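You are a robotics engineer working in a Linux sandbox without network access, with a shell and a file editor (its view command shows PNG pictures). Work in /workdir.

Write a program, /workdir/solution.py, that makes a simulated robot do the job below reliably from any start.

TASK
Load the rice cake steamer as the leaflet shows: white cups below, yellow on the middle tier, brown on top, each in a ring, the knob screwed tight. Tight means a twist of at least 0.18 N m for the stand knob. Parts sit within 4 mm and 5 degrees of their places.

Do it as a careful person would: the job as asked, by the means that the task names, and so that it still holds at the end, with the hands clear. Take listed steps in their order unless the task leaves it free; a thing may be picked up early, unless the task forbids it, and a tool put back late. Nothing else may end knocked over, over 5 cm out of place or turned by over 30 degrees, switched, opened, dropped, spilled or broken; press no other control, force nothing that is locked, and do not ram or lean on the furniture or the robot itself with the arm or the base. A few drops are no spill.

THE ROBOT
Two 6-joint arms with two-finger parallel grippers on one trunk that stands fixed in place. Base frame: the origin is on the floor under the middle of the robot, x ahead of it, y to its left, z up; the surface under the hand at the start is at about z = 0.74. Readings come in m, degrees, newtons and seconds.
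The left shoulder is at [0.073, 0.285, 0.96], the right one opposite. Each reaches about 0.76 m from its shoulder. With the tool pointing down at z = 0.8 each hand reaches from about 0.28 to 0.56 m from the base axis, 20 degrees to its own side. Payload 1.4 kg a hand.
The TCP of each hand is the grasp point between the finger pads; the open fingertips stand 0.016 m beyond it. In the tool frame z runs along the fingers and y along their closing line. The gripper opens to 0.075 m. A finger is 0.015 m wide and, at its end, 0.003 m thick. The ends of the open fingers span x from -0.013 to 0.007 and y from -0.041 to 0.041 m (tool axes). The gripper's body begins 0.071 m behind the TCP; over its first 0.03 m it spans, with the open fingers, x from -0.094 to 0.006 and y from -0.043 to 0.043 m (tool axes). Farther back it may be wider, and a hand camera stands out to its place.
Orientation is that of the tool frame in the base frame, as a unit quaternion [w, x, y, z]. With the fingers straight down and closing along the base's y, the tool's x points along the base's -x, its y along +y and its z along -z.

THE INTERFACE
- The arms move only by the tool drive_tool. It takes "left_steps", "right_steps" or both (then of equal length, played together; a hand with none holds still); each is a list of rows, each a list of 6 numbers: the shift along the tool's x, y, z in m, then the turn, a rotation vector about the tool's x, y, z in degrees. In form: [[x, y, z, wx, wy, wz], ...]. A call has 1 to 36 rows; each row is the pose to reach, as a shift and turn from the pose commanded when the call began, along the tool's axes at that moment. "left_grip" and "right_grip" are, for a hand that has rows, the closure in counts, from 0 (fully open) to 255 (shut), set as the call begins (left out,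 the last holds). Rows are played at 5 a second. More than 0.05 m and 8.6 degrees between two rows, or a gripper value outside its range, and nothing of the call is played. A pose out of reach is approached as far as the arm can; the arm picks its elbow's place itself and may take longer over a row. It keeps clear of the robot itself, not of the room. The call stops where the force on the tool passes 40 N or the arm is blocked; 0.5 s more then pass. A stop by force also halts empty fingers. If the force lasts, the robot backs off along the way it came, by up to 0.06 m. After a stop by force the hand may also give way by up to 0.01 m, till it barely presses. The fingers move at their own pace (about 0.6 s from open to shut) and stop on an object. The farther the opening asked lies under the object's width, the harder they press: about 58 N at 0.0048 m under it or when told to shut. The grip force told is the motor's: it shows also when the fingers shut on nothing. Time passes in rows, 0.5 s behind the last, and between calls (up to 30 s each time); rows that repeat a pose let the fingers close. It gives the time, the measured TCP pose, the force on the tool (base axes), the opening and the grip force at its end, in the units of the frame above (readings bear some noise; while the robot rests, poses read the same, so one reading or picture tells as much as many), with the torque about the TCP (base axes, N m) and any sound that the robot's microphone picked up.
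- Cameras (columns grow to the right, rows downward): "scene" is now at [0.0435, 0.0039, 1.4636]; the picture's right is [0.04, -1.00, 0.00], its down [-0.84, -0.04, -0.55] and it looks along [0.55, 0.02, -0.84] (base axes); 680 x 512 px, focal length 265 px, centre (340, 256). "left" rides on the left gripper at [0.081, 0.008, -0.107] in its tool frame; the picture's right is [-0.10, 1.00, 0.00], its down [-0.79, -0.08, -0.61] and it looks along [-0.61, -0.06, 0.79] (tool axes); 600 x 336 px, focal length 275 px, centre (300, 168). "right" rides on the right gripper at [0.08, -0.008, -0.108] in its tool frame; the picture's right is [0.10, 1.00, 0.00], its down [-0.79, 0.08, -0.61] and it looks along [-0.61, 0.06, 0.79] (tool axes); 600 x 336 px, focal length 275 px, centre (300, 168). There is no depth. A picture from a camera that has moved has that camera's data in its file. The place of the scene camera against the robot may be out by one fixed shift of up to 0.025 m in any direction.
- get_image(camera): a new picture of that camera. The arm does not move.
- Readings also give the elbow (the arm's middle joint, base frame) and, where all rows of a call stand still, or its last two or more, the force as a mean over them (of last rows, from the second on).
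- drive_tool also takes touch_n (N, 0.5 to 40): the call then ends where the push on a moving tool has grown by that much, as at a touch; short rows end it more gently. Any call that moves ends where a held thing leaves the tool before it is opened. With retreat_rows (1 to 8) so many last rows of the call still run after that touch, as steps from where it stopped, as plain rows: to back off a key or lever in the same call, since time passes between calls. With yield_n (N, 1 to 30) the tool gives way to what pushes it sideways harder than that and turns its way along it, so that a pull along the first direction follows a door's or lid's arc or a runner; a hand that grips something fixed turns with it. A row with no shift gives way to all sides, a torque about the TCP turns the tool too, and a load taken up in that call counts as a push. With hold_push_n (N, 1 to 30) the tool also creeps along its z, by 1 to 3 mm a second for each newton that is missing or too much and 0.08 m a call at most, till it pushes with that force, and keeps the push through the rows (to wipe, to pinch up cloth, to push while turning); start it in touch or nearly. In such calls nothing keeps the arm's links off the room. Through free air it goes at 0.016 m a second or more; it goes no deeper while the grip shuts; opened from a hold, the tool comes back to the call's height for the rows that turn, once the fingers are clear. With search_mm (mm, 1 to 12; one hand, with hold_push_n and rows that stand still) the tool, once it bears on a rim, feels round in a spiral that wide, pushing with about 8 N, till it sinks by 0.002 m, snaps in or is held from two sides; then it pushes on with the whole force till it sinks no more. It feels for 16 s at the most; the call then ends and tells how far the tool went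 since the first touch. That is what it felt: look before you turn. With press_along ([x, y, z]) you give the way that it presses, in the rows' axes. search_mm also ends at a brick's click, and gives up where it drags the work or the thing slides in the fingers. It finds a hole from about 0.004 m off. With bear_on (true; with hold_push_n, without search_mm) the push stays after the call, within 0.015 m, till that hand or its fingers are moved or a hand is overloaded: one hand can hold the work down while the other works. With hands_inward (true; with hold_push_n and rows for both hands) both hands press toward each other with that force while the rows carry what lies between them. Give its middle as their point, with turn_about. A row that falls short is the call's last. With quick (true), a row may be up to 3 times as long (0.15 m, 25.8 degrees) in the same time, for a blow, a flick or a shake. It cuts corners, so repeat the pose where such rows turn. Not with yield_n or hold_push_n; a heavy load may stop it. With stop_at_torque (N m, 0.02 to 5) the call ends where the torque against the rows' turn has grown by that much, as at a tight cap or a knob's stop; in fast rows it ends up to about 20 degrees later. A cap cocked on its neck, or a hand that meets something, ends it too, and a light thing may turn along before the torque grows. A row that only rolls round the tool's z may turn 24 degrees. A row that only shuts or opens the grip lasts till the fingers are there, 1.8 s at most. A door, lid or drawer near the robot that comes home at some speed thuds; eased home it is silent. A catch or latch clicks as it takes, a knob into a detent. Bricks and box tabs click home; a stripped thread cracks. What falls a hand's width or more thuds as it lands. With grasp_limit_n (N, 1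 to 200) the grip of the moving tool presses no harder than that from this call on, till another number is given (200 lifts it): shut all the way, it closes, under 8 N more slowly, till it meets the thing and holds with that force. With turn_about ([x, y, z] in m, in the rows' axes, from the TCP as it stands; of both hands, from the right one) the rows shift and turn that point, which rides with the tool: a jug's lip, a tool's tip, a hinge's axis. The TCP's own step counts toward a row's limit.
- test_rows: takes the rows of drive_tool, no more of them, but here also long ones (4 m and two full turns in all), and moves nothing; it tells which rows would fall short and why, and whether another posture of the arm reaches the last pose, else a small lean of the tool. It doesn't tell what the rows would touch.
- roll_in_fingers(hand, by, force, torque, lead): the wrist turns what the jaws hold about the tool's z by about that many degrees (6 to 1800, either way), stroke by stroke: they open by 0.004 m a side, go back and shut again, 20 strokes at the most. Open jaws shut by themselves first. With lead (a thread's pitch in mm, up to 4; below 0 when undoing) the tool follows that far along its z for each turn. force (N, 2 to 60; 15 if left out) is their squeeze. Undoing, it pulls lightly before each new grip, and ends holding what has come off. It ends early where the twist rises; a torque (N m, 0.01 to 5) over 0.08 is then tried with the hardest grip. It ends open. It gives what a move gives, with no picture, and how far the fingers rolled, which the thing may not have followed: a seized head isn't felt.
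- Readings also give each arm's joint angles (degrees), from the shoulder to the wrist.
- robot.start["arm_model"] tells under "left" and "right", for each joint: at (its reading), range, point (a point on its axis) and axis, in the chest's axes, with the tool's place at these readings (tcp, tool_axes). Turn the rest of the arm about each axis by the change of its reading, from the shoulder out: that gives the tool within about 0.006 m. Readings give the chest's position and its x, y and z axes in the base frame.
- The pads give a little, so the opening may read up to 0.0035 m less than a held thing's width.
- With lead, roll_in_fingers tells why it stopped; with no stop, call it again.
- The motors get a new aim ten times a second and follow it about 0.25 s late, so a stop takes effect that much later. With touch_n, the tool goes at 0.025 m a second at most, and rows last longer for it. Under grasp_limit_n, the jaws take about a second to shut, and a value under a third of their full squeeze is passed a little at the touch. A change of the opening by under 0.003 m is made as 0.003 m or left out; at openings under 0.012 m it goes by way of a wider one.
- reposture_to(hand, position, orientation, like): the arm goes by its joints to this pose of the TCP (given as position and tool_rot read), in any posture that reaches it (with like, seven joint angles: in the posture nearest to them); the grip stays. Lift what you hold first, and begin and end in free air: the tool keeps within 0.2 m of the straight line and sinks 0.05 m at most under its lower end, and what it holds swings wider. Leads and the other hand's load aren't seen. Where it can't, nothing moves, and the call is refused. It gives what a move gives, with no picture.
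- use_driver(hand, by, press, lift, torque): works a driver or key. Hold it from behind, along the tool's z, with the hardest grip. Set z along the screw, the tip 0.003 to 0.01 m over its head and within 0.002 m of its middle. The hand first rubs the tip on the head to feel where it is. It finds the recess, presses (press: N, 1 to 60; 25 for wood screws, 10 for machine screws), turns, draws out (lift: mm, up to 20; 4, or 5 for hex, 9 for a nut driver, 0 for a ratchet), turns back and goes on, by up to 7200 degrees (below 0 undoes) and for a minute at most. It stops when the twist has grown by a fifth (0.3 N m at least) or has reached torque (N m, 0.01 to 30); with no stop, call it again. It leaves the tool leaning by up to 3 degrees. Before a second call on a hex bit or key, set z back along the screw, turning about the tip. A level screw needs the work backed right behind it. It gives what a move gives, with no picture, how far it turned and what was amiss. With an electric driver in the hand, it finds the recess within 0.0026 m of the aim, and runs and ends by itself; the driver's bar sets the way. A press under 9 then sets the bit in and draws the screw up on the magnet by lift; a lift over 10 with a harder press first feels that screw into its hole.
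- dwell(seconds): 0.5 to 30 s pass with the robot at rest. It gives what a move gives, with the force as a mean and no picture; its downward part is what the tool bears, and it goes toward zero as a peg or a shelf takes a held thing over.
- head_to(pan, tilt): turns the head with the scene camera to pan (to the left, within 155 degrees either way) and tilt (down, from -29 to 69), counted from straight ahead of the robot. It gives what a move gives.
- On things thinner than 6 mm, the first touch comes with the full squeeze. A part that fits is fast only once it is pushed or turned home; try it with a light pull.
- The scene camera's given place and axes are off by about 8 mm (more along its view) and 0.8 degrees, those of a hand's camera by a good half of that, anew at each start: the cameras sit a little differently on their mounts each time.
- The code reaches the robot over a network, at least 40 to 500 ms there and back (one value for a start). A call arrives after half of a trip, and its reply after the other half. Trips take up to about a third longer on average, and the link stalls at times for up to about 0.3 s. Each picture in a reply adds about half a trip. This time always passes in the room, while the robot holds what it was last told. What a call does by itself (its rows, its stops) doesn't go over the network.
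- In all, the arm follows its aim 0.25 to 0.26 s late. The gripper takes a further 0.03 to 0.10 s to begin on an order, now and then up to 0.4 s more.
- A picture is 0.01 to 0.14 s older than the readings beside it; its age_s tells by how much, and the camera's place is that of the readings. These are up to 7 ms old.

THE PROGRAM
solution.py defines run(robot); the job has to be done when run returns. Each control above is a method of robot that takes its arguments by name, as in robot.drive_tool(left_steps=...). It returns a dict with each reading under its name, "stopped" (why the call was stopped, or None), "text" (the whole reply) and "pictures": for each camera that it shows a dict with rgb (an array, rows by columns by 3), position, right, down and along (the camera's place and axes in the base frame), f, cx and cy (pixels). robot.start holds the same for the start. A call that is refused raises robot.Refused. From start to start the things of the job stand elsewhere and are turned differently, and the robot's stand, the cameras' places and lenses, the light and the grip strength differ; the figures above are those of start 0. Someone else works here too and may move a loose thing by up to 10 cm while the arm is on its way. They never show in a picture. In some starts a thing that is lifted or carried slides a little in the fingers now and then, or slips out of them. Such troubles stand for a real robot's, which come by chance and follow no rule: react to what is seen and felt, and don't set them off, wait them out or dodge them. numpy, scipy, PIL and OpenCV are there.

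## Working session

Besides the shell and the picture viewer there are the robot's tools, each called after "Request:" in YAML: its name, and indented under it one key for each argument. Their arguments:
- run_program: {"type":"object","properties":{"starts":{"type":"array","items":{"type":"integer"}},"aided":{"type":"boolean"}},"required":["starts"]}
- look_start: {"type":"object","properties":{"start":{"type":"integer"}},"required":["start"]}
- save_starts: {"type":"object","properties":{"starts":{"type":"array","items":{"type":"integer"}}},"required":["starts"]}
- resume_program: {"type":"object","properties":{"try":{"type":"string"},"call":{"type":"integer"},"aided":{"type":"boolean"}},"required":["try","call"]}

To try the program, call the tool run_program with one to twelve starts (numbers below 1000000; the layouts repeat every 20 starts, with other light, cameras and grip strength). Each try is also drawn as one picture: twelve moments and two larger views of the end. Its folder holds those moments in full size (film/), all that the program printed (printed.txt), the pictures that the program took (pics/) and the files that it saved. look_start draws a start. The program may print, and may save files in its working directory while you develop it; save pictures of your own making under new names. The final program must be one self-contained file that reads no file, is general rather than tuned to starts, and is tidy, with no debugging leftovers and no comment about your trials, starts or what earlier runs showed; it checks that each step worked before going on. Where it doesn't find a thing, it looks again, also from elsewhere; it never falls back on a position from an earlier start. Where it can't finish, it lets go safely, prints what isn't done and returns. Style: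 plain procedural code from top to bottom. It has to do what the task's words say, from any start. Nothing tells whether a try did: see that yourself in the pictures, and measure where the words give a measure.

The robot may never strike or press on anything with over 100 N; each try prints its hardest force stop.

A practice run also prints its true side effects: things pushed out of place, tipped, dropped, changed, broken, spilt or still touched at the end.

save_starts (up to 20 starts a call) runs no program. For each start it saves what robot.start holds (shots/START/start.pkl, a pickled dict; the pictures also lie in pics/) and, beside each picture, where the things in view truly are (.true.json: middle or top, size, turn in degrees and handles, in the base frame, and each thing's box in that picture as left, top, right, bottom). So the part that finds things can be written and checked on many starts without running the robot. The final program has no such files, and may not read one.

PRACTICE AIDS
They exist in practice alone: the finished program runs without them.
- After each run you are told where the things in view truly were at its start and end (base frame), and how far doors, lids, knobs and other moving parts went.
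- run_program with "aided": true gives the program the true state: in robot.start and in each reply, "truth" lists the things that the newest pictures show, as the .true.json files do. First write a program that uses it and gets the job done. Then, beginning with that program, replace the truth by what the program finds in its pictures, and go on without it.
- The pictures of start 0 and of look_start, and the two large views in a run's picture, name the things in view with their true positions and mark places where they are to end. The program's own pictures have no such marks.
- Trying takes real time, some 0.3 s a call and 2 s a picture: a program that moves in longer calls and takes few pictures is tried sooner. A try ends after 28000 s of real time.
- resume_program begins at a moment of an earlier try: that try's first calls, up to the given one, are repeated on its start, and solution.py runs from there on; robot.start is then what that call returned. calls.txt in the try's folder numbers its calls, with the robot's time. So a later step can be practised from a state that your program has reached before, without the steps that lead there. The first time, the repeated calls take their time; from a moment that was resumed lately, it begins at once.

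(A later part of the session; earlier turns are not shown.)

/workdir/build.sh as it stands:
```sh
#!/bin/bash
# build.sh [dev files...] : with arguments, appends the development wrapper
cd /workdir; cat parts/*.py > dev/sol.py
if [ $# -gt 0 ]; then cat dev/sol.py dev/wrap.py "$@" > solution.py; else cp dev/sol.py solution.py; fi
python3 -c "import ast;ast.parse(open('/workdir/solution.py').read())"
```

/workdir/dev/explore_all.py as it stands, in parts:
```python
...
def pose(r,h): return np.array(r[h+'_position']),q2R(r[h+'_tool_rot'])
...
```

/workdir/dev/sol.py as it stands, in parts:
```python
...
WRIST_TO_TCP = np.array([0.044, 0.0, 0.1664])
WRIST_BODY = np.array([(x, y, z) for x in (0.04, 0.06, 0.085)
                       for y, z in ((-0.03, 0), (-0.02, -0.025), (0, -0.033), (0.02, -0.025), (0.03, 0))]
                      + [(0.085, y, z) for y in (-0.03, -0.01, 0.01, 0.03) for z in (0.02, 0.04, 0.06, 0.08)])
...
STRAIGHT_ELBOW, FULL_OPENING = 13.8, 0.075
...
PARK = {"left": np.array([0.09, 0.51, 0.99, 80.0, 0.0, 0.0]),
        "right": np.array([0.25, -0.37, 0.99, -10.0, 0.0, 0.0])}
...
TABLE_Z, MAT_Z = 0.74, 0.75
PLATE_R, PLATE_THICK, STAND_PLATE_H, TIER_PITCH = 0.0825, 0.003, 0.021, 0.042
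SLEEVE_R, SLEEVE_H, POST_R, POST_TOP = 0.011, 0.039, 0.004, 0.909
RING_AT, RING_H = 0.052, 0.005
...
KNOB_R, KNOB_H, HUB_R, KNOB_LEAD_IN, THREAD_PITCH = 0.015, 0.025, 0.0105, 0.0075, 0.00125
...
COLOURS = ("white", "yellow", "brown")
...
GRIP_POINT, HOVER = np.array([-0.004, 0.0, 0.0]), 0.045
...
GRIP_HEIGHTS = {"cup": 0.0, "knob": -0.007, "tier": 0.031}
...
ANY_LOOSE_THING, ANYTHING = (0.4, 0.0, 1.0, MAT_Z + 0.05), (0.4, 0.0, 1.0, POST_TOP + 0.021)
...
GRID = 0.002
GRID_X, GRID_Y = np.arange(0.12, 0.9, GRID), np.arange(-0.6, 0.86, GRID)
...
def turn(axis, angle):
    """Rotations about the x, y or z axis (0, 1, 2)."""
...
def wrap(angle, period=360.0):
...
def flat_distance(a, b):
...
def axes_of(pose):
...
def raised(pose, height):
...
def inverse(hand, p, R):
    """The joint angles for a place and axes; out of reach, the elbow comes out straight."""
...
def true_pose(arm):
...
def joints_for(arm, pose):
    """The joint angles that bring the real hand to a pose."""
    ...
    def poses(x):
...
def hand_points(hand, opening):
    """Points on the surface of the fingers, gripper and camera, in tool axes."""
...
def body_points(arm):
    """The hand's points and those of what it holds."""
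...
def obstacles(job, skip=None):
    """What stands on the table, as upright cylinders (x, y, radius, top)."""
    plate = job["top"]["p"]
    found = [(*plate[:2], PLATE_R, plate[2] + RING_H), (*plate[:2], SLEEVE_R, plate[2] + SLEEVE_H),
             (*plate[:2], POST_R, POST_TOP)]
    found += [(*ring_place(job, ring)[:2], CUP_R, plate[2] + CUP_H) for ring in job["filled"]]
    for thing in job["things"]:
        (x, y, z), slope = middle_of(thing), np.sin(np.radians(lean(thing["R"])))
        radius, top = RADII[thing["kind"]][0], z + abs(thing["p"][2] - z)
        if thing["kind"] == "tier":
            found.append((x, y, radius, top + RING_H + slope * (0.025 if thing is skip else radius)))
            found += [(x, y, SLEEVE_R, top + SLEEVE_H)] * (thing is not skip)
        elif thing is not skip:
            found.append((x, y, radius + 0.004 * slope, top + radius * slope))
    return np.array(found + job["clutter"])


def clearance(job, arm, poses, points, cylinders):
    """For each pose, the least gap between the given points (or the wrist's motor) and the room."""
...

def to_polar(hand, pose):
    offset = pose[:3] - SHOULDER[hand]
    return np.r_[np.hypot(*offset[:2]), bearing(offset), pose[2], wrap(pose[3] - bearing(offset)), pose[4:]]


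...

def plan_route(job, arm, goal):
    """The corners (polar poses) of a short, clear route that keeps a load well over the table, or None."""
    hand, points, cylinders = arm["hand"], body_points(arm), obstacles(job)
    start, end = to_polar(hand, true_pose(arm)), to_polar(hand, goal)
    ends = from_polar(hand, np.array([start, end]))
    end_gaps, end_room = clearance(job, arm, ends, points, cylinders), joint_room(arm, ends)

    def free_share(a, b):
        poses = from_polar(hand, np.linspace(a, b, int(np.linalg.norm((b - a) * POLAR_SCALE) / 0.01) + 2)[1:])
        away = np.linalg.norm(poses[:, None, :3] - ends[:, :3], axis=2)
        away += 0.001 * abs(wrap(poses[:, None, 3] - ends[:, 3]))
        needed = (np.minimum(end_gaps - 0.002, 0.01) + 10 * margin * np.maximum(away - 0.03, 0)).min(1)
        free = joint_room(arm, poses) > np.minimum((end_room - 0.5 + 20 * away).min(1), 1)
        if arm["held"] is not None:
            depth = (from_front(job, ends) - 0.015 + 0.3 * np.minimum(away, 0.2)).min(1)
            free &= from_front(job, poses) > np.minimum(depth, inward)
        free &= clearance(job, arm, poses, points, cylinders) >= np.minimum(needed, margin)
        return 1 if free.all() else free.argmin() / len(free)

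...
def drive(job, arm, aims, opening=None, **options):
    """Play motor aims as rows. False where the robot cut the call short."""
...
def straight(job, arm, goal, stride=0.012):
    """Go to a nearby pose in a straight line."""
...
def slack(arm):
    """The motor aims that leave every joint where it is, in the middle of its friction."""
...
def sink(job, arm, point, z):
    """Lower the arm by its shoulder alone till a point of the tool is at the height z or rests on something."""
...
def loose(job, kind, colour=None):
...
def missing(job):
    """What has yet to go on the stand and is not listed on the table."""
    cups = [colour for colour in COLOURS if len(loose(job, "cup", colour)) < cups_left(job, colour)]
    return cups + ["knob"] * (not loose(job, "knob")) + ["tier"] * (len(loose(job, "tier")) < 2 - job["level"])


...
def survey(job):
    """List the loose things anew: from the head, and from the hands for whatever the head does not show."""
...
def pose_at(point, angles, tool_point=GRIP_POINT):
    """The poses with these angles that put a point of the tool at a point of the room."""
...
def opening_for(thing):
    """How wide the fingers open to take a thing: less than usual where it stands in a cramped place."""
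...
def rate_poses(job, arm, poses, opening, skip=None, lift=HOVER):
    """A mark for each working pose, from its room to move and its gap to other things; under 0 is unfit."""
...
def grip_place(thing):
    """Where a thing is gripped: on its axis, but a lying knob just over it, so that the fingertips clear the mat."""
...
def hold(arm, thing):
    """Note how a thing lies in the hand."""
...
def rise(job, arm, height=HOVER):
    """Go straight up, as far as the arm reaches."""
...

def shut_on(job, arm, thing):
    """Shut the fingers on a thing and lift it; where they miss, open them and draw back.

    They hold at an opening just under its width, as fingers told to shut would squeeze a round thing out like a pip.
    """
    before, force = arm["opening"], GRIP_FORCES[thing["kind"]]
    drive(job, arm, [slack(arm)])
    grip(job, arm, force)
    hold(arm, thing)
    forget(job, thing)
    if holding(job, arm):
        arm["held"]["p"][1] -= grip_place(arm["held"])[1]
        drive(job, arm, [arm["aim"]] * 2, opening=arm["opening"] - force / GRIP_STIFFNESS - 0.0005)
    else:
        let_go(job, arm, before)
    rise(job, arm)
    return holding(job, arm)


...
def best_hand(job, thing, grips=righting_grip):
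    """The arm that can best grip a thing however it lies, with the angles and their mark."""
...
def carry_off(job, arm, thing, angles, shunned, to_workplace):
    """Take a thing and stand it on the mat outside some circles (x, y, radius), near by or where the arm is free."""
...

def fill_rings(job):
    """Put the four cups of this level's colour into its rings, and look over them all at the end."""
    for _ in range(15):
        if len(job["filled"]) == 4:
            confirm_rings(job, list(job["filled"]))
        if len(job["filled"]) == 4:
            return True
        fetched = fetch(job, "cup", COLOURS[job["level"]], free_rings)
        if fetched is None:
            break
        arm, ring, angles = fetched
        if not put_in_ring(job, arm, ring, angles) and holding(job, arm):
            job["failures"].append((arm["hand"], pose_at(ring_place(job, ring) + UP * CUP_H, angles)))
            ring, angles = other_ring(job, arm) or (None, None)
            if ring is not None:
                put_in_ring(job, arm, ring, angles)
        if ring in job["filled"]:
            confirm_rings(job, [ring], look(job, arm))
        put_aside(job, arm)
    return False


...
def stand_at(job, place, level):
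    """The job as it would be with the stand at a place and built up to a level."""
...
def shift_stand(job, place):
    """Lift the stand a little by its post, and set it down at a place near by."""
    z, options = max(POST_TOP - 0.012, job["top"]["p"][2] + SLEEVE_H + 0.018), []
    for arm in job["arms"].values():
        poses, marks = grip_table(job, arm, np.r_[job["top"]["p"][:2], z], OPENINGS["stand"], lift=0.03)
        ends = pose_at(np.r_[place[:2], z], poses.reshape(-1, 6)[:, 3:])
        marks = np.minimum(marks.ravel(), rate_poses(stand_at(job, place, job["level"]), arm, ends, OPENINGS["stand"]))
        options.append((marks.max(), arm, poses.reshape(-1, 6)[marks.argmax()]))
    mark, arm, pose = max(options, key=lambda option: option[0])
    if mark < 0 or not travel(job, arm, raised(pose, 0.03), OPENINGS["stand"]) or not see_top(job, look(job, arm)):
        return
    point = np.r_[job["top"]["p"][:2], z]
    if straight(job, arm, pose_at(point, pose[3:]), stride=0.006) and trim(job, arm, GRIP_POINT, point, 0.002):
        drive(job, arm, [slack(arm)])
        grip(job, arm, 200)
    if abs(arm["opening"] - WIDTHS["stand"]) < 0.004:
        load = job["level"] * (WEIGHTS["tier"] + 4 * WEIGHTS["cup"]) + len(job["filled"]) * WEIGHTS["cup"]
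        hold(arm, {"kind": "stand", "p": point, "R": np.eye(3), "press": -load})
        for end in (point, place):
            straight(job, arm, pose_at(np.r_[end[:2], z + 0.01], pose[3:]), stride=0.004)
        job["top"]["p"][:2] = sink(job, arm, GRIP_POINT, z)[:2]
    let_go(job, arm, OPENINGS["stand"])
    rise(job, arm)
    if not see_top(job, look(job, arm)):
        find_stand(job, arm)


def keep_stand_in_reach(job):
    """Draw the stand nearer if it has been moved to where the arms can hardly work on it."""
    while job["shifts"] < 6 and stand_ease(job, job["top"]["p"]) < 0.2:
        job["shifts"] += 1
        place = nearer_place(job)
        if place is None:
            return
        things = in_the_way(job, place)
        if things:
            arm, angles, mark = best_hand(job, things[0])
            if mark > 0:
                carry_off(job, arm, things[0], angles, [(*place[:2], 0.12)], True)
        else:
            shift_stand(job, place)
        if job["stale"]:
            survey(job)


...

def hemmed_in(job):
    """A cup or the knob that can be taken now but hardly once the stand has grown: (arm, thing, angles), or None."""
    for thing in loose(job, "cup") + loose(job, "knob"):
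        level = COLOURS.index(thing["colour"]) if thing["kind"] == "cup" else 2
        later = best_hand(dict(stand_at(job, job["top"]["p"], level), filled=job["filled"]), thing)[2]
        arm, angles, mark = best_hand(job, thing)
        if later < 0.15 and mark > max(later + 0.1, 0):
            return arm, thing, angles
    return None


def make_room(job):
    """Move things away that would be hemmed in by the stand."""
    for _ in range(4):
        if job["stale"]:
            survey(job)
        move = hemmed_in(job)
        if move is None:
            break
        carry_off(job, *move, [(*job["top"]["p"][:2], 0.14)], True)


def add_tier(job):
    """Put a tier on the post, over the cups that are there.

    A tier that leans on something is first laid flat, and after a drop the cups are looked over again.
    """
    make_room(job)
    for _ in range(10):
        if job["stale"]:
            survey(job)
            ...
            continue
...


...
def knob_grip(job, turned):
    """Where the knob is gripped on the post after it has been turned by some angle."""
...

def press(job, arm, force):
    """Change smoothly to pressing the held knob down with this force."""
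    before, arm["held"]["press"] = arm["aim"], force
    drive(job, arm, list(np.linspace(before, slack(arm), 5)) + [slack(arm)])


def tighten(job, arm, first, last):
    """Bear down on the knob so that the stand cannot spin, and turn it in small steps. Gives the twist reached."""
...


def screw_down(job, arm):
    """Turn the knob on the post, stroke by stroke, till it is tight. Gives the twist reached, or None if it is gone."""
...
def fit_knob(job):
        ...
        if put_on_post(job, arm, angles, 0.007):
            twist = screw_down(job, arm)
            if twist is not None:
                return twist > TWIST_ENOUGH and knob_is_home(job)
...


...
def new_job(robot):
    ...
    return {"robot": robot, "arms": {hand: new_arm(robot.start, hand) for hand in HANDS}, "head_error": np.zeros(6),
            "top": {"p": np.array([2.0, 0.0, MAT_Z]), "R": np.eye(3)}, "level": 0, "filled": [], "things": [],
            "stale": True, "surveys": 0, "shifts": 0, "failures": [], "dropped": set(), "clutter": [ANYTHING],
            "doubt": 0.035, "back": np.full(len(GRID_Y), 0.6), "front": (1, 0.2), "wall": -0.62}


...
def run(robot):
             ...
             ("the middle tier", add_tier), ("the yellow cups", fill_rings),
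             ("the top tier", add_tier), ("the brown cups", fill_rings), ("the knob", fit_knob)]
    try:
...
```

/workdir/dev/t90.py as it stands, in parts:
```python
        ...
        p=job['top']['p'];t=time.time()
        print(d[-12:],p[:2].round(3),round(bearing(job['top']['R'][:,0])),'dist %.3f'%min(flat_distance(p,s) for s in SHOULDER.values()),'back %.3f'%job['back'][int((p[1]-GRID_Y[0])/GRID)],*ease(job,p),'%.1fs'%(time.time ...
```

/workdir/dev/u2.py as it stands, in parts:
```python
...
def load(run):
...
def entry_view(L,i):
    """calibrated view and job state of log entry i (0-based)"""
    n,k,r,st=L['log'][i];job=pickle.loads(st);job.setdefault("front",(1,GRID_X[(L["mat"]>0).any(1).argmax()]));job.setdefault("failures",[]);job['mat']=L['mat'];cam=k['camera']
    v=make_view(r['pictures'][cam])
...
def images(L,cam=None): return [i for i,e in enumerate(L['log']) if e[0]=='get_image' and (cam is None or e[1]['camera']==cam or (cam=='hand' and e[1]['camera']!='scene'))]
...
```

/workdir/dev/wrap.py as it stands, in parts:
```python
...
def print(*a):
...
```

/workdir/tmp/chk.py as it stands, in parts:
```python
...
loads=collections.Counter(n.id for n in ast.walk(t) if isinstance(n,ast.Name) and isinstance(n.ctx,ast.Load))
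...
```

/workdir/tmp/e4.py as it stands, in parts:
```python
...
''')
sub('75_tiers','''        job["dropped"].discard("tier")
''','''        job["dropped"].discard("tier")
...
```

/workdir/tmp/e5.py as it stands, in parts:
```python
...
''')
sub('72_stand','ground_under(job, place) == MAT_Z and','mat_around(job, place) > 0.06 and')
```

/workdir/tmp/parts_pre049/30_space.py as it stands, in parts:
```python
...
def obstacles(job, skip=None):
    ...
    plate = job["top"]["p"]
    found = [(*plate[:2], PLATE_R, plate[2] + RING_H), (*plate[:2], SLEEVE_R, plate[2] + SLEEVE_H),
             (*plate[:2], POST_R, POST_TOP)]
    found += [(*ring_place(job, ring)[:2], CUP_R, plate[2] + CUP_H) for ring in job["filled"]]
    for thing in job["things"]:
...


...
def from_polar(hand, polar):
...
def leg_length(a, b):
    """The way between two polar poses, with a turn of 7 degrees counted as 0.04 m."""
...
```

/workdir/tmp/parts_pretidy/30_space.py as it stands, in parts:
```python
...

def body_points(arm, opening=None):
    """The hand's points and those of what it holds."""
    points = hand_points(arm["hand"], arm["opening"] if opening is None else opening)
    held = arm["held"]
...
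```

```bash
cd /workdir/dev; python3 - <<'E'
from u2 import *
L=load('049_start177');log=L['log']
for i in range(489,496):
    n,k,r,st=log[i]
    print(i+1,n,{a:(len(b) if a.endswith('steps') else b) for a,b in k.items()},r['stopped'],np.round(k.get('left_steps',[[0]])[-1],3))
    print('    ',[l for l in r['text'].split('\n') if not l.startswith(('right','chest','head','left_tool','left_elb','time'))])
import collections
cnt=collections.Counter()
for d in sorted(glob.glob('/workdir/runs/04[3789]*')):
    try: L=load(d.split('/')[-1])
    except: continue
    for i,(n,k,r,st) in enumerate(L['log']):
        if n=='drive_tool' and (r['stopped'] and 'torque' not in r['stopped'] or 'as far as the arm can' in r['text']):
            print(d[-12:],i+1,r['stopped'],[l[:200] for l in r['text'].split('\n') if 'as far' in l])
E
```

```text
490 drive_tool {'left_steps': 1} None [-0.014  0.005 -0.013  0.297 -1.834  0.346]
     ['left_position: [0.5228, 0.0744, 0.903]', 'left_wrist_force: [0.1, -1.0, -0.6]', 'left_torque: [0.05, 0.0, 0.0]', 'left_opening: 0.0399', 'left_finger_force: 0.2', 'left_joint angles: [26.3, 31.9, 0.0, 86.4, 24.3, 90.9, 0.0]', "left joints allow a turn about the tool's z of: [120.0, -120.0]"]
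491 drive_tool {'left_steps': 2, 'grasp_limit_n': 200, 'left_grip': 255} None [0. 0. 0. 0. 0. 0.]
     ['left_position: [0.5225, 0.0736, 0.903]', 'left_wrist_force: [-0.5, -0.4, -0.6]', 'left_mean force: [0.1, 0.17, 0.23]', 'left_torque: [0.06, -0.03, 0.02]', 'left_opening: 0.0076', 'left_finger_force: 51.8', 'left_joint angles: [26.3, 31.9, 0.0, 86.4, 24.3, 90.7, 0.0]', "left joints allow a turn about the tool's z of: [120.0, -120.0]"]
492 drive_tool {'left_steps': 7} stopped in row 7 (left hand): the arm was blocked; the commanded pose is now the measured one [ -0.081  -0.004  -0.052  -0.144 -13.329  -0.791]
     ['left_position: [0.5163, 0.0759, 0.9039]', 'left_wrist_force: [-0.1, 0.0, -3.2]', 'left_mean force: [-0.55, 0.62, -10.87]', 'left_torque: [-0.06, -0.29, -0.01]', 'left_opening: 0.0076', 'left_finger_force: 51.9', 'left_joint angles: [26.5, 31.9, 0.0, 85.5, 27.1, 91.1, 0.5]', "left joints allow a turn about the tool's z of: [120.0, -120.0]", 'stops so far: 1', 'stopped in row 7 (left hand): the arm was blocked; the commanded pose is now the measured one']
493 drive_tool {'left_steps': 23} None [ -0.13    0.009  -0.006   0.39  -13.787   0.398]
     ['left_position: [0.5826, 0.0508, 0.9274]', 'left_wrist_force: [-3.7, 1.3, -10.5]', 'left_mean force: [-3.58, 1.23, -10.54]', 'left_torque: [0.04, 0.03, 0.03]', 'left_opening: 0.0076', 'left_finger_force: 51.5', 'left_joint angles: [25.6, 46.6, 0.0, 56.9, 38.1, 90.4, -0.5]', "left joints allow a turn about the tool's z of: [120.0, -120.0]", 'stops so far: 1']
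494 drive_tool {'left_steps': 7} None [-0.044  0.002 -0.008 -0.182 -8.405 -0.181]
     ['left_position: [0.5985, 0.0443, 0.9432]', 'left_wrist_force: [-4.6, 2.2, -11.7]', 'left_mean force: [-4.18, 1.82, -11.65]', 'left_torque: [0.04, 0.16, 0.04]', 'left_opening: 0.0076', 'left_finger_force: 52.0', 'left_joint angles: [25.6, 46.8, 0.0, 55.0, 35.2, 90.5, -0.5]', "left joints allow a turn about the tool's z of: [120.0, -120.0]", 'stops so far: 1']
495 drive_tool {'left_steps': 8} None [-0.033  0.002  0.01  -0.196 -7.003 -0.181]
     ['left_position: [0.6265, 0.0324, 0.9617]', 'left_wrist_force: [-5.7, 3.2, -11.2]', 'left_torque: [0.09, 0.22, 0.05]', 'left_opening: 0.0076', 'left_finger_force: 51.9', 'left_joint angles: [25.4, 49.4, 0.0, 50.0, 31.1, 90.5, -0.5]', "left joints allow a turn about the tool's z of: [110.0, -120.0]", 'stops so far: 1']
496 drive_tool {'left_steps': 4, 'left_grip': 119} None [-0.004  0.001 -0.002 -0.109 -0.486 -0.064]
     ['left_position: [0.6559, 0.0189, 1.0399]', 'left_wrist_force: [-0.2, -0.3, -1.0]', 'left_mean force: [0.09, -0.17, -0.38]', 'left_torque: [0.02, 0.02, -0.01]', 'left_opening: 0.0407', 'left_finger_force: 0.1', 'left_joint angles: [25.4, 47.3, 0.0, 46.0, 22.6, 90.4, -0.5]', "left joints allow a turn about the tool's z of: [110.0, -120.0]", 'stops so far: 1']
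043_start141 369 stopped in row 7 (left hand): the held thing left the tool; the commanded pose is now the measured one []
043_start141 385 stopped in row 6 (left hand): the held thing left the tool; the commanded pose is now the measured one []
043_start142 214 stopped in row 8 (right hand): the held thing left the tool; the commanded pose is now the measured one []
043_start145 434 stopped in row 7 (left hand): the held thing left the tool; the commanded pose is now the measured one []
043_start150 516 stopped in row 7 (right hand): the held thing left the tool; the commanded pose is now the measured one []
043_start151 101 stopped in row 10 (right hand): the held thing left the tool; the commanded pose is now the measured one []
043_start151 412 stopped in row 6 (right hand): the held thing left the tool; the commanded pose is now the measured one []
047_start160 79 stopped in row 7 (right hand): the held thing left the tool; the commanded pose is now the measured one []
047_start163 309 stopped in row 7 (left hand): the held thing left the tool; the commanded pose is now the measured one []
047_start171 470 stopped in row 8 (right hand): the held thing left the tool; the commanded pose is now the measured one []
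047_start173 443 None ['left hand out of reach, approached as far as the arm can: row 19 (row 19: the arm would meet the other arm; short by 0.005 m and 1.0 degrees)']
047_start174 314 stopped in row 7 (left hand): the held thing left the tool; the commanded pose is now the measured one []
047_start175 536 stopped in row 6 (right hand): the held thing left the tool; the commanded pose is now the measured one []
047_start177 257 stopped in row 12 (right hand): the held thing left the tool; the commanded pose is now the measured one []
047_start179 245 stopped in row 8 (left hand): the held thing left the tool; the commanded pose is now the measured one []
047_start179 397 stopped in row 7 (left hand): the held thing left the tool; the commanded pose is now the measured one []
048_start162 490 None ["right hand out of reach, approached as far as the arm can: row 4 (row 4: the arm would meet the robot's body; short by 0.007 m and 0.0 degrees)"]
049_start163 433 stopped in row 7 (left hand): the held thing left the tool; the commanded pose is now the measured one []
049_start165 516 stopped in row 7 (left hand): the held thing left the tool; the commanded pose is now the measured one []
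049_start169 117 None ["right hand out of reach, approached as far as the arm can: row 11 (row 11: the arm would meet the robot's body; short by 0.008 m and 0.0 degrees)"]
049_start169 119 None ["right hand out of reach, approached as far as the arm can: row 1 (row 1: the arm would meet the robot's body; short by 0.005 m and 0.0 degrees)"]
049_start169 121 None ["right hand out of reach, approached as far as the arm can: row 1 (row 1: the arm would meet the robot's body; short by 0.005 m and 0.0 degrees)"]
049_start177 73 stopped in row 6 (left hand): the held thing left the tool; the commanded pose is now the measured one []
049_start177 109 stopped in row 9 (left hand): the held thing left the tool; the commanded pose is now the measured one []
049_start177 238 stopped in row 8 (left hand): the held thing left the tool; the commanded pose is now the measured one []
049_start177 492 stopped in row 7 (left hand): the arm was blocked; the commanded pose is now the measured one []
049_start181 355 stopped in row 6 (left hand): the held thing left the tool; the commanded pose is now the measured one []
049_start181 370 stopped in row 7 (left hand): the held thing left the tool; the commanded pose is now the measured one []
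049_start181 541 stopped in row 6 (left hand): the held thing left the tool; the commanded pose is now the measured one []
049_start181 557 stopped in row 6 (left hand): the held thing left the tool; the commanded pose is now the measured one []
049_start182 355 stopped in row 7 (right hand): the held thing left the tool; the commanded pose is now the measured one []
049_start182 440 stopped in row 7 (right hand): the held thing left the tool; the commanded pose is now the measured one []
049_start182 550 None ["right hand out of reach, approached as far as the arm can: row 23 (row 23: the arm would meet the robot's body; short by 0.007 m and 0.0 degrees)"]
```

```bash
cd /workdir/dev; cat > t101.py <<'E'
# events: stand turning/moving, tighten values
from u2 import *
import re,os
for d in sorted(sum([glob.glob(f'/workdir/runs/{r}*') for r in sys.argv[1:]],[])):
    try: L=load(os.path.basename(d))
    except Exception: continue
    txt=open(d+'/debug.txt').read();steps=re.findall(r'STEP (\w+) t=\d+ call (\d+)',txt)
    last=None;ev=[]
    for i,(n,k,r,st) in enumerate(L['log']):
        for t in r.get('truth',[]):
            if t['name']=='steamer stand':
                s=np.r_[t['centre'][:2],t['yaw']]
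                if last is None: last=s
                if np.hypot(*(s-last)[:2])>0.003 or abs(wrap(s[2]-last[2]))>3:
                    ev.append('%d:%s(%.0f,%.0f,%.0f)'%(i+1,[a for a,c in steps if int(c)<=i][-1][:8],*(1000*(s-last)[:2]),wrap(s[2]-last[2])));last=s
    print(d[-12:],'tighten',re.findall(r'tighten ([\d.]+)',txt),ev[:14])
E
python3 t101.py 049 047 043; python3 t94.py 049 | cut -c1-200
```

```text
043_start140 tighten ['0.49'] []
043_start141 tighten ['0.48'] []
043_start142 tighten ['0.47'] []
043_start143 tighten ['0.07', '0.07', '0.49'] ['78:fill_rin(-3,1,0)']
043_start144 tighten ['0.36', '0.51'] []
043_start145 tighten ['0.47'] []
043_start146 tighten ['0.09', '0.11', '0.1', '0.09', '0.09', '0.29', '0.53'] []
043_start147 tighten ['0.46'] []
043_start148 tighten ['0.49'] []
043_start149 tighten ['0.5'] []
043_start150 tighten ['0.45'] []
043_start151 tighten [] []
047_start160 tighten ['0.06', '0.04', '0.4', '0.51'] []
047_start161 tighten ['0.15', '0.47'] []
047_start163 tighten ['0.08', '0.1', '0.45'] []
049_start163 left take ['-29.', '35.'] leave -22 35 | true [ 1. -1.] n1 slid [-0.6  0.4] z -1 1
049_start164 left take ['75.', '5.'] leave -38 5 | true [ 1. -0.] n1 slid [-0.1 -0.2] z -2 1
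049_start165 left take ['-40.', '10.'] leave -21 10 | true [-1. -1.] n1 slid [2.  1.1] z -2 1
049_start166 left take ['-17.', '25.'] leave -12 25 | true [ 2. -1.] n2 slid [-0.5 -0.8] z 6 1
049_start167 left take ['69.', '5.'] leave -21 5 | true [ 0. -1.] n1 slid [1.4 0.4] z -2 1
049_start168 left take ['-62.', '10.'] leave -35 10 | true [4. 0.] n2 slid [ 0.7 -1.1] z 8 | true [2. 1.] n1 slid [-0.  -1.7] z -1 2
049_start169 left take ['-78.', '-25.'] leave -136 -25 | true [-1. -1.] n2 slid [0.8 0.8] z 5 | true [-1. -1.] n2 slid [1.7 2.2] z -2 2
049_start170 left take ['-36.', '15.'] leave -30 15 | true [ 1. -1.] n1 slid [0.6 1.2] z -2 1
049_start180 left take ['-52.', '30.'] leave -34 30 | true [-1. -1.] n1 slid [1.2 0.5] z -2 1
049_start181 left take ['2.', '20.'] leave -13 20 | true [2. 0.] n2 slid [0.6 0.5] z -1 1
049_start182 left take ['-86.', '15.'] leave -39 15 | true [ 1. -1.] n1 slid [0.5 0.7] z -1 1Traceback (most recent call last):
  File "/workdir/dev/t101.py", line 15, in <module>
    ev.append('%d:%s(%.0f,%.0f,%.0f)'%(i+1,[a for a,c in steps if int(c)<=i][-1][:8],*(1000*(s-last)[:2]),wrap(s[2]-last[2])));last=s
                                           ~~~~~~~~~~~~~~~~~~~~~~~~~~~~~~~~~^^^^
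IndexError: list index out of range
```

```bash
cd /workdir/dev; sed -i "s/\[a for a,c in steps if int(c)<=i\]\[-1\]/(['calib']+[a for a,c in steps if int(c)<=i])[-1]/" t101.py; python3 t101.py 049 047 | cut -c1-330
```

```text
047_start160 tighten ['0.06', '0.04', '0.4', '0.51'] []
047_start161 tighten ['0.15', '0.47'] []
047_start163 tighten ['0.08', '0.1', '0.45'] []
047_start171 tighten ['0.48'] ['27:calib(39,46,-2)']
047_start172 tighten ['0.53'] []
047_start173 tighten ['0.45'] []
047_start174 tighten ['0.49'] []
047_start175 tighten ['0.54'] []
047_start176 tighten [] ['45:fill_rin(41,-27,1)', '46:fill_rin(22,-14,0)', '59:fill_rin(8,8,1)']
047_start177 tighten ['0.07', '0.47'] []
047_start178 tighten ['0.46'] []
047_start179 tighten ['0.47'] []
049_start163 tighten ['0.46'] ['50:calib(63,1,0)', '52:calib(-3,1,0)', '64:fill_rin(-63,28,0)', '66:fill_rin(-3,1,0)', '225:fill_rin(-4,2,1)', '226:fill_rin(61,-26,-1)', '227:fill_rin(-3,1,0)', '265:add_tier(-4,2,0)', '266:add_tier(-44,0,0)', '269:add_tier(-3,1,0)', '314:add_tier(-3,0,0)', '315:add_tier(65,-1,0)', '318:add_tier(
049_start164 tighten ['0.43', '0.46'] []
049_start165 tighten ['0.52'] []
049_start166 tighten ['0.08', '0.09', '0.09', '0.29', '0.48'] []
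049_start167 tighten ['0.5'] []
049_start168 tighten ['0.48'] []
049_start169 tighten ['0.52'] []
049_start170 tighten ['0.65'] ['604:fit_knob(-2,6,-63)']
049_start177 tighten [] ['58:calib(-3,1,0)', '59:calib(67,-1,0)', '61:calib(-3,0,0)', '72:fill_rin(-4,2,0)', '73:fill_rin(-9,3,0)', '93:fill_rin(-28,11,-1)', '95:fill_rin(-3,2,0)', '275:fill_rin(-5,2,1)', '276:fill_rin(48,-44,0)', '279:fill_rin(-3,1,0)', '289:add_tier(-5,3,0)', '290:add_tier(-30,30,0)', '293:add_tier(-4,2,0)', '
049_start180 tighten ['0.06', '0.06', '0.03', '0.06', '0.41', '0.52'] []
049_start181 tighten ['0.5'] []
049_start182 tighten ['0.51'] []
```

```bash
cd /workdir; grep -n "clearance(\|body_points(\|clutter" parts/*.py; grep -n "def viewpoint" -A26 parts/50_calib.py; grep -ln "clearance\|plan_route\|body_points" dev/*.py
```

```text
parts/30_space.py:29:def body_points(arm):
parts/30_space.py:70:    return np.array(found + job["clutter"])
parts/30_space.py:73:def clearance(job, arm, poses, points, cylinders):
parts/30_space.py:155:    hand, points, cylinders = arm["hand"], body_points(arm), obstacles(job)
parts/30_space.py:158:    end_gaps, end_room = clearance(job, arm, ends, points, cylinders), joint_room(arm, ends)
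parts/30_space.py:169:        free &= clearance(job, arm, poses, points, cylinders) >= np.minimum(needed, margin)
parts/50_calib.py:85:        fit = clearance(job, arm, poses, body_points(arm), obstacles(job)) > job["doubt"]
parts/50_calib.py:164:               clutter=[(*plates[0]["p"][:2], 0.03, MAT_Z + 0.17), ANY_LOOSE_THING])
parts/50_calib.py:182:    job.update(doubt=0.022, clutter=[])
parts/55_find.py:285:    found, clutter = False, job["clutter"]
parts/55_find.py:288:    job["clutter"] = clutter + [(*job["top"]["p"][:2], 0.11, POST_TOP)]
parts/55_find.py:292:    job["clutter"] = clutter
parts/55_find.py:320:    job.update(things=kept, stale=False, surveys=job["surveys"] + 1, clutter=[ANY_LOOSE_THING] + propped)
parts/55_find.py:334:    job["clutter"] = []
parts/60_plan.py:21:        gap = np.minimum(clearance(job, arm, poses[fit], points[~tips], cylinders),
parts/60_plan.py:22:                         clearance(job, arm, raised(poses[fit], 0.008), points[tips], cylinders))
parts/70_cups.py:240:        job["clutter"] = [(*area, TABLE_Z) for area in shunned]
parts/70_cups.py:242:        job["clutter"] = []
parts/80_knob.py:75:    job["clutter"] = [(*job["top"]["p"][:2], KNOB_R, knob_grip(job, turned)[2] - GRIP_HEIGHTS["knob"])]
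parts/90_run.py:7:            "stale": True, "surveys": 0, "shifts": 0, "failures": [], "dropped": set(), "clutter": [ANYTHING],
69:def viewpoint(job, arm, target, distance=0.2, heading=None, tilt=None):
70-    """A free pose from which the hand's camera sees the target in front of its fingers."""
71-    hand = arm["hand"]
72-    toward = bearing(target - SHOULDER[hand])
73-    grid = np.stack(np.meshgrid(toward + np.arange(-105, 106, 15.0), np.arange(-20, 46, 10.0), [0.0],
74-                                distance * np.array([1, 1.2, 1.45, 1.75, 2.1])), -1).reshape(-1, 4)
75-    R = axes_of(np.c_[np.zeros((len(grid), 3)), grid[:, :3]])
76-    sight = np.array([-0.4, 0, 0.917])
77-    poses = np.c_[target - (R @ sight) * grid[:, 3:] - R @ arm["mount"][0], grid[:, :3]]
78-    cost = grid[:, 3] / distance * 60 + abs(grid[:, 1] - (5 if tilt is None else tilt))
79-    wanted, weight = (true_pose(arm)[3], 0.1) if heading is None else (toward + heading, 0.6)
80-    cost += weight * abs(wrap(grid[:, 0] - wanted))
81-    cost += 1.5 * np.maximum(60 - joints_for(arm, poses)[:, 2], 0)
82-    fit = (joint_room(arm, poses) > 5) & (np.hypot(*(poses[:, :2] - SHOULDER[hand][:2]).T) > 0.2)
83-    poses, cost = poses[fit], cost[fit]
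84-    if len(poses):
85-        fit = clearance(job, arm, poses, body_points(arm), obstacles(job)) > job["doubt"]
86-        poses, cost = poses[fit], cost[fit]
87-    return poses[cost.argmin()] if len(poses) else None
88-
89-
90-def sighting(view, found, **labels):
91-    """A plate's pose in the camera's axes, weighted by how well it is known."""
92-    to_camera = np.kron(np.eye(2), view["R"].T)
93-    cov = to_camera @ found["cov"] @ to_camera.T
94-    if "hand" in labels:
95-        cov += np.diag([0.0005] * 3 + [0.002] * 3) ** 2
dev/e18.py
dev/e6.py
dev/sol.py
dev/t100.py
dev/t26.py
dev/t88.py
```

```bash
cd /workdir; cp dev/sol.py tmp/sol_old.py; python3 - <<'E'
import sys
sys.path.insert(0,'/workdir/dev'); from ed import *
sub('30_space','''def body_points(arm):
    """The hand's points and those of what it holds."""
    points, held = hand_points(arm["hand"], arm["opening"]), arm["held"]''','''def body_points(arm, opening=None):
    """The hand's points, at its present opening or another, and those of what it holds."""
    points, held = hand_points(arm["hand"], opening or arm["opening"]), arm["held"]''')
sub('30_space','''             (*plate[:2], POST_R, POST_TOP)]
''','''             (*plate[:2], KNOB_R, POST_TOP + KNOB_H - KNOB_LEAD_IN) if job["knob_on"] else (*plate[:2], POST_R, POST_TOP)]
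''')
cut('30_space','def clearance(','def to_polar(','''def gaps(job, arm, poses, points, cylinders):
    """The gaps between the given points (or the wrist's motor) and the room: a row a pose, a column an obstacle."""
    R = axes_of(poses)
    q = inverse(arm["hand"], poses[:, :3], R)
    link = turn(2, q[:, 0]) @ turn(1, q[:, 1] + q[:, 2] + q[:, 3] - 180)
    cloud = np.concatenate([points @ R.transpose(0, 2, 1),
                            WRIST_BODY @ link.transpose(0, 2, 1) - (R @ WRIST_TO_TCP)[:, None]], 1) + poses[:, None, :3]
    x, y, z = cloud.astype(np.float32).transpose(2, 0, 1)
    back = job["back"][np.clip((y - GRID_Y[0]) / GRID, 0, len(GRID_Y) - 1).astype(int)]
    columns = [gap.min(1) for gap in (z - MAT_Z + 0.006, np.maximum(x - 0.17, z - 0.865), y - job["wall"],
                                      0.866 * (back - x) + 0.5 * (z - TABLE_Z))]
    for cx, cy, radius, top in cylinders:
        near = (np.hypot(poses[:, 0] - cx, poses[:, 1] - cy) < radius + 0.22) & (z.min(1) < top + 0.04)
        columns.append(np.full(len(poses), 0.04))
        if near.any():
            out, over = np.hypot(x[near] - cx, y[near] - cy) - radius, z[near] - top
            columns[-1][near] = np.where((out > 0) & (over > 0), np.hypot(out, over), np.maximum(out, over)).min(1)
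    return np.minimum(np.stack(columns, 1), 0.04)


''')
sub('30_space','''def plan_route(job, arm, goal):''','''def plan_route(job, arm, goal, opening):''')
sub('30_space','''arm["hand"], body_points(arm), obstacles(job)''','''arm["hand"], body_points(arm, opening), obstacles(job)''')
sub('30_space','''end_gaps, end_room = clearance(job''','''end_gaps, end_room = gaps(job''')
sub('30_space','''10 * margin * np.maximum(away - 0.03, 0)).min(1)''','''10 * margin * np.maximum(away[..., None] - 0.03, 0)).min(1)''')
sub('30_space','''free &= clearance(job, arm, poses, points, cylinders) >= np.minimum(needed, margin)''','''free &= (gaps(job, arm, poses, points, cylinders) >= np.minimum(needed, margin)).all(1)''')
sub('40_move','plan_route(job, arm, goal)','plan_route(job, arm, goal, opening)')
sub('50_calib','''clearance(job, arm, poses, body_points(arm), obstacles(job)) > job["doubt"]''','''gaps(job, arm, poses, body_points(arm, FULL_OPENING), obstacles(job)).min(1) > job["doubt"]''')
sub('60_plan','''        gap = np.minimum(clearance(job, arm, poses[fit], points[~tips], cylinders),
                         clearance(job, arm, raised(poses[fit], 0.008), points[tips], cylinders))''','''        gap = np.minimum(gaps(job, arm, poses[fit], points[~tips], cylinders),
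                         gaps(job, arm, raised(poses[fit], 0.008), points[tips], cylinders)).min(1)''')
sub('55_find','''    return cups + ["knob"] * (not loose(job, "knob")) + ["tier"] * (len(loose(job, "tier")) < 2 - job["level"])''',
'''    knob = ["knob"] * (not loose(job, "knob") and not job["knob_on"])
    return cups + knob + ["tier"] * (len(loose(job, "tier")) < 2 - job["level"])''')
sub('80_knob','''    job["clutter"] = [(*job["top"]["p"][:2], KNOB_R, knob_grip(job, turned)[2] - GRIP_HEIGHTS["knob"])]
    rise(job, arm)''','''    job["knob_on"] = twists[-1] is not None
    rise(job, arm)''')
sub('80_knob','''            twist = screw_down(job, arm)
            if twist is not None:''','''            twist = screw_down(job, arm)
            if job["knob_on"]:''')
cut('80_knob','def press(','def tighten(','')
sub('70_cups','''def shut_on(job''','''def press(job, arm, force):
    """Change smoothly to pressing the held thing down with this force; under 0 the hand takes up a load."""
    before, arm["held"]["press"] = arm["aim"], force
    return drive(job, arm, list(np.linspace(before, slack(arm), 5)) + [slack(arm)])


def shut_on(job''')
sub('72_stand','''        hold(arm, {"kind": "stand", "p": point, "R": np.eye(3), "press": -load})
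        for end in (point, place):
            straight(job, arm, pose_at(np.r_[end[:2], z + 0.01], pose[3:]), stride=0.004)
        job["top"]["p"][:2] = sink(job, arm, GRIP_POINT, z)[:2]
''','''        hold(arm, {"kind": "stand", "p": point, "R": np.eye(3)})
        ends = [pose_at(np.r_[end[:2], z + 0.01], pose[3:]) for end in (point, place)]
        if press(job, arm, -load) and all(straight(job, arm, end, stride=0.004) for end in ends):
            job["top"]["p"][:2] = sink(job, arm, GRIP_POINT, z)[:2]
''')
sub('72_stand','''    while job["shifts"] < 6 and stand_ease''','''    while job["shifts"] < 6 and not job["knob_on"] and stand_ease''')
cut('75_tiers','def hemmed_in(','def add_tier(','')
sub('75_tiers','''    make_room(job)
    for _ in range(10):''','''    for _ in range(10):''')
sub('70_cups','''def fill_rings(job):
    """Put the four cups of this level's colour into its rings, and look over them all at the end."""
    for _ in range(15):
        if len(job["filled"]) == 4:
''','''def hemmed_in(job):
    """A cup or the knob that can be taken now but hardly once the stand has grown: (arm, thing, angles), or None."""
    for thing in loose(job, "cup") + loose(job, "knob"):
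        level = COLOURS.index(thing["colour"]) if thing["kind"] == "cup" else 2
        later = best_hand(dict(stand_at(job, job["top"]["p"], level), filled=job["filled"]), thing)[2]
        arm, angles, mark = best_hand(job, thing)
        if later < 0.15 and mark > max(later + 0.1, 0):
            return arm, thing, angles
    return None


def make_room(job):
    """Move things away that would be hemmed in by the stand."""
    for _ in range(4):
        if job["stale"]:
            survey(job)
        move = hemmed_in(job)
        if move is None:
            break
        carry_off(job, *move, [(*job["top"]["p"][:2], 0.14)], True)


def fill_rings(job):
    """Put the four cups of this level's colour into its rings, clear the stand's side and look over the cups."""
    for _ in range(15):
        if len(job["filled"]) == 4:
            make_room(job)
''')
sub('90_run','''"level": 0, "filled": [], "things": [],
            "stale": True, "surveys": 0, "shifts": 0, "failures": [], "dropped": set(), "clutter": [ANYTHING],
            "doubt": 0.035,''','''"level": 0, "filled": [], "knob_on": False,
            "things": [], "stale": True, "surveys": 0, "shifts": 0, "failures": [], "dropped": set(),
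            "clutter": [ANYTHING], "doubt": 0.035,''')
sub('90_run','''("the brown cups", fill_rings), ("the knob", fit_knob)]''','''("the brown cups", fill_rings), ("the knob", fit_knob),
             ("seeing that the brown cups still sit in their rings", fill_rings)]''')
E
./build.sh; python3 tmp/chk.py; awk 'length>120{print FILENAME": "FNR": "$0}' parts/*.py
```

```text
unused run
find_plate shadows gaps
few_holes shadows gaps
reset_aim unused local None
batter_colour shadows gaps
lines 2378 max 122
parts/30_space.py: 60:              (*plate[:2], KNOB_R, POST_TOP + KNOB_H - KNOB_LEAD_IN) if job["knob_on"] else (*plate[:2], POST_R, POST_TOP)]
```

```bash
cd /workdir; sed -i 's/\bgaps(job/clearances(job/g' parts/30_space.py parts/50_calib.py parts/60_plan.py; python3 - <<'E'
import sys
sys.path.insert(0,'/workdir/dev'); from ed import *
sub('30_space','''    found = [(*plate[:2], PLATE_R, plate[2] + RING_H), (*plate[:2], SLEEVE_R, plate[2] + SLEEVE_H),
             (*plate[:2], KNOB_R, POST_TOP + KNOB_H - KNOB_LEAD_IN) if job["knob_on"] else (*plate[:2], POST_R, POST_TOP)]
''','''    post = (KNOB_R, POST_TOP + KNOB_H - KNOB_LEAD_IN) if job["knob_on"] else (POST_R, POST_TOP)
    found = [(*plate[:2], PLATE_R, plate[2] + RING_H), (*plate[:2], SLEEVE_R, plate[2] + SLEEVE_H), (*plate[:2], *post)]
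''')
E
./build.sh; python3 tmp/chk.py; awk 'length>120{print FILENAME": "FNR": "$0}' parts/*.py
cd dev; sed -i 's/job.setdefault("failures",\[\]);/job.setdefault("failures",[]);job.setdefault("knob_on",False);/' u2.py; cat > t102.py <<'E'
# replay travels between pictures with the old and the new planner
from u2 import *
import os,time,importlib.util,copy
spec=importlib.util.spec_from_file_location('old','/workdir/tmp/sol_old.py');old=importlib.util.module_from_spec(spec);spec.loader.exec_module(old)
def length(r): return sum(leg_length(a,b) for a,b in zip(r,r[1:]))
def mingap(job,arm,r,op):
    poses=from_polar(arm['hand'],np.vstack([np.linspace(a,b,25) for a,b in zip(r,r[1:])]))
    return clearances(job,arm,poses,body_points(arm,op),obstacles(job))[:,4:].min()
rows=[]
for d in sorted(sum([glob.glob(f'/workdir/runs/{r}*') for r in sys.argv[1:]],[])):
    L=load(os.path.basename(d));log=L['log'];prev={}
    for i in images(L,'hand'):
        job=pickle.loads(log[i][3]);job['mat']=L['mat'];job.setdefault('knob_on',False);h=log[i][1]['camera'];arm=job['arms'][h]
        here=true_pose(arm);op=arm['opening']
        if h in prev and job['surveys'] and np.linalg.norm(here[:3]-prev[h][0][:3])>0.07:
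            p0,op0,i0=prev[h]
            parked=any('%s_steps'%('left' if h=='right' else 'right') in e[1] for e in log[i0:i])
            start=PARK[h] if parked else raised(p0,HOVER) if arm['held'] is not None else p0
            a=dict(arm,q=joints_for(arm,start),opening=op if arm['held'] is not None else op0)
            t=time.time();r0=old.plan_route(job,a,here);t0=time.time()-t
            t=time.time();r1=plan_route(job,a,here,op);t1=time.time()-t
            row=[t0,t1,length(r0) if r0 else np.nan,length(r1) if r1 else np.nan,1000*mingap(job,a,r0,op) if r0 else np.nan,1000*mingap(job,a,r1,op) if r1 else np.nan];rows.append(row)
            if r1 is None or t1>6 or r0 and (row[3]>row[2]+0.25 or row[4]<6) or row[5]<6: print(d[-12:],i,h,np.round(row,2),flush=True)
        prev[h]=(here,op,i)
rows=np.array(rows);print(len(rows),np.nanmean(rows,0),np.isnan(rows).sum(0),np.nanpercentile(rows[:,4:],[1,5,20],axis=0))
E
(timeout 560 python3 t102.py 049_start169 049_start168 049_start182 049_start164 > ../tmp/a.txt 2>&1 & timeout 560 python3 t102.py 049_start166 049_start181 049_start180 047_start171 > ../tmp/b.txt 2>&1; wait); cat ../tmp/a.txt ../tmp/b.txt
```

```text
unused run
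reset_aim unused local None
lines 2378 max 120
Traceback (most recent call last):
  File "/workdir/dev/t102.py", line 20, in <module>
    t=time.time();r0=old.plan_route(job,a,here);t0=time.time()-t
                     ~~~~~~~~~~~~~~^^^^^^^^^^^^
  File "/workdir/tmp/sol_old.py", line 711, in plan_route
    rng = np.random.default_rng(int(arm["reply"]["time_s"] * 10))
                                    ~~~^^^^^^^^^
KeyError: 'reply'
Traceback (most recent call last):
  File "/workdir/dev/t102.py", line 20, in <module>
    t=time.time();r0=old.plan_route(job,a,here);t0=time.time()-t
                     ~~~~~~~~~~~~~~^^^^^^^^^^^^
  File "/workdir/tmp/sol_old.py", line 711, in plan_route
    rng = np.random.default_rng(int(arm["reply"]["time_s"] * 10))
                                    ~~~^^^^^^^^^
KeyError: 'reply'
```

```bash
cd /workdir/dev; sed -i "s/a=dict(arm,q=/a=dict(arm,reply={'time_s':i},q=/" t102.py; export OMP_NUM_THREADS=1; (timeout 560 python3 t102.py 049_start169 049_start168 049_start182 049_start164 > ../tmp/a.txt 2>&1 & timeout 560 python3 t102.py 049_start166 049_start181 049_start180 047_start171 > ../tmp/b.txt 2>&1; wait); cat ../tmp/a.txt ../tmp/b.txt
```

```text
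049_start169 418 left [0.24 0.25 0.54 0.58 0.96 4.11]
049_start169 428 left [0.43 0.51 0.38 0.33 5.01 5.01]
049_start182 175 left [ 0.2   0.14  0.74  1.12 14.65 15.44]
049_start182 360 right [  0.     0.     0.32   0.32 -37.82 -37.82]
049_start182 369 right [ 0.08  0.08  0.53  0.53 -5.32 -5.32]
049_start182 372 right [0.11 0.07 0.53 0.53 5.53 5.53]
049_start182 379 right [ 0.09  0.13  0.87  0.92 -4.87 -4.87]
049_start182 382 right [0.07 0.08 0.29 0.29 5.52 5.52]
049_start182 405 right [ 0.    0.09  0.97  0.98 -3.5  -3.5 ]
146 [ 0.1503  0.1537  0.5008  0.505  19.8627 19.7679] [0 0 0 0 0 0] [[-5.1175 -5.1175]
 [ 6.3064  6.3064]
 [13.4587 13.4436]]
049_start166 60 left [0.17 0.18 0.38 0.38 4.73 4.73]
049_start166 73 left [0.38 0.37 0.6  0.61 4.4  4.36]
049_start166 83 left [0.31 0.3  0.56 0.56 4.29 4.29]
049_start166 93 left [0.42 0.47 0.56 0.59 3.32 3.57]
049_start180 82 right [ 6.54  6.15  1.42  1.42 17.17 17.17]
145 [ 0.1648  0.1621  0.514   0.5143 20.591  20.6487] [0 0 0 0 0 0] [[ 4.3355  4.318 ]
 [ 9.6098 10.0706]
 [15.8151 15.5184]]
```

```bash
cd /workdir/dev; cat > t103.py <<'E'
from u2 import *
import os,re
seen=set()
for d in sorted(sum([glob.glob(f'/workdir/runs/{r}*') for r in sys.argv[1:]],[])):
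    s=int(d.split('start')[-1])
    if s%20 in seen or d[-12:] in('049_start177','049_start163'): continue
    seen.add(s%20)
    L=load(os.path.basename(d));log=L['log'];txt=open(d+'/debug.txt').read()
    for c in re.findall(r'STEP add_tier t=\d+ call (\d+)',txt):
        i=max(j for j in images(L) if j<int(c));job=pickle.loads(log[i][3]);job['mat']=L['mat'];job.setdefault('knob_on',False)
        for thing in loose(job,'cup')+loose(job,'knob'):
            level = COLOURS.index(thing["colour"]) if thing["kind"] == "cup" else 2
            j2=dict(stand_at(job, job["top"]["p"], level), filled=job["filled"])
            a2,an2,later = best_hand(j2, thing)
            arm, angles, mark = best_hand(job, thing)
            if later<0.6:
                raw=rate_poses(j2,a2,pose_at(grip_place(thing),an2)[None],opening_for(thing),thing)[0]
                print(s,'level',job['level'],thing.get('colour') or 'knob',thing['p'][:2].round(3),'dist %.3f'%flat_distance(thing['p'],job['top']['p']),'now %.2f later %.2f raw %.2f'%(mark,later,raw),a2['hand'],an2.round())
E
python3 t103.py 049 047
```

```text
161 level 0 brown [0.561 0.059] dist 0.138 now 0.86 later 0.41 raw 1.00 right [72. 40. -0.]
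161 level 1 brown [0.558 0.058] dist 0.137 now 0.78 later 0.43 raw 1.00 right [60. 40. -0.]
171 level 0 brown [ 0.198 -0.167] dist 0.348 now 0.53 later 0.53 raw 0.84 right [ -0. -30.  -0.]
171 level 1 brown [ 0.198 -0.167] dist 0.348 now 0.53 later 0.53 raw 0.84 right [ -0. -30.  -0.]
174 level 0 brown [0.599 0.007] dist 0.188 now 0.50 later 0.50 raw 1.00 right [30. 36.  0.]
174 level 1 brown [0.602 0.008] dist 0.190 now 0.50 later 0.50 raw 1.00 right [30. 35. -0.]
175 level 0 brown [ 0.688 -0.274] dist 0.380 now 0.11 later 0.11 raw 1.00 right [-3. 45. -4.]
175 level 1 brown [ 0.688 -0.274] dist 0.379 now 0.12 later 0.12 raw 1.00 right [-0. 45.  0.]
177 level 0 brown [ 0.657 -0.06 ] dist 0.217 now 0.38 later 0.38 raw 0.85 right [24. 40.  0.]
177 level 1 brown [ 0.657 -0.06 ] dist 0.218 now 0.38 later 0.38 raw 0.85 right [24. 40.  0.]
165 level 0 brown [ 0.617 -0.145] dist 0.340 now 0.58 later 0.58 raw 1.00 right [-1. 27.  1.]
165 level 1 brown [ 0.617 -0.145] dist 0.340 now 0.58 later 0.58 raw 1.00 right [-1. 27.  1.]
166 level 0 brown [0.636 0.044] dist 0.171 now 0.44 later 0.34 raw 1.00 left [ 0. 46. -0.]
166 level 1 brown [0.635 0.046] dist 0.169 now 0.40 later 0.34 raw 1.00 left [ 0. 45. -1.]
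169 level 0 knob [0.221 0.067] dist 0.144 now 0.79 later 0.31 raw 0.37 right [ 72. -15.   0.]
169 level 1 knob [0.221 0.067] dist 0.144 now 0.31 later 0.31 raw 0.37 right [ 72. -15.   0.]
```

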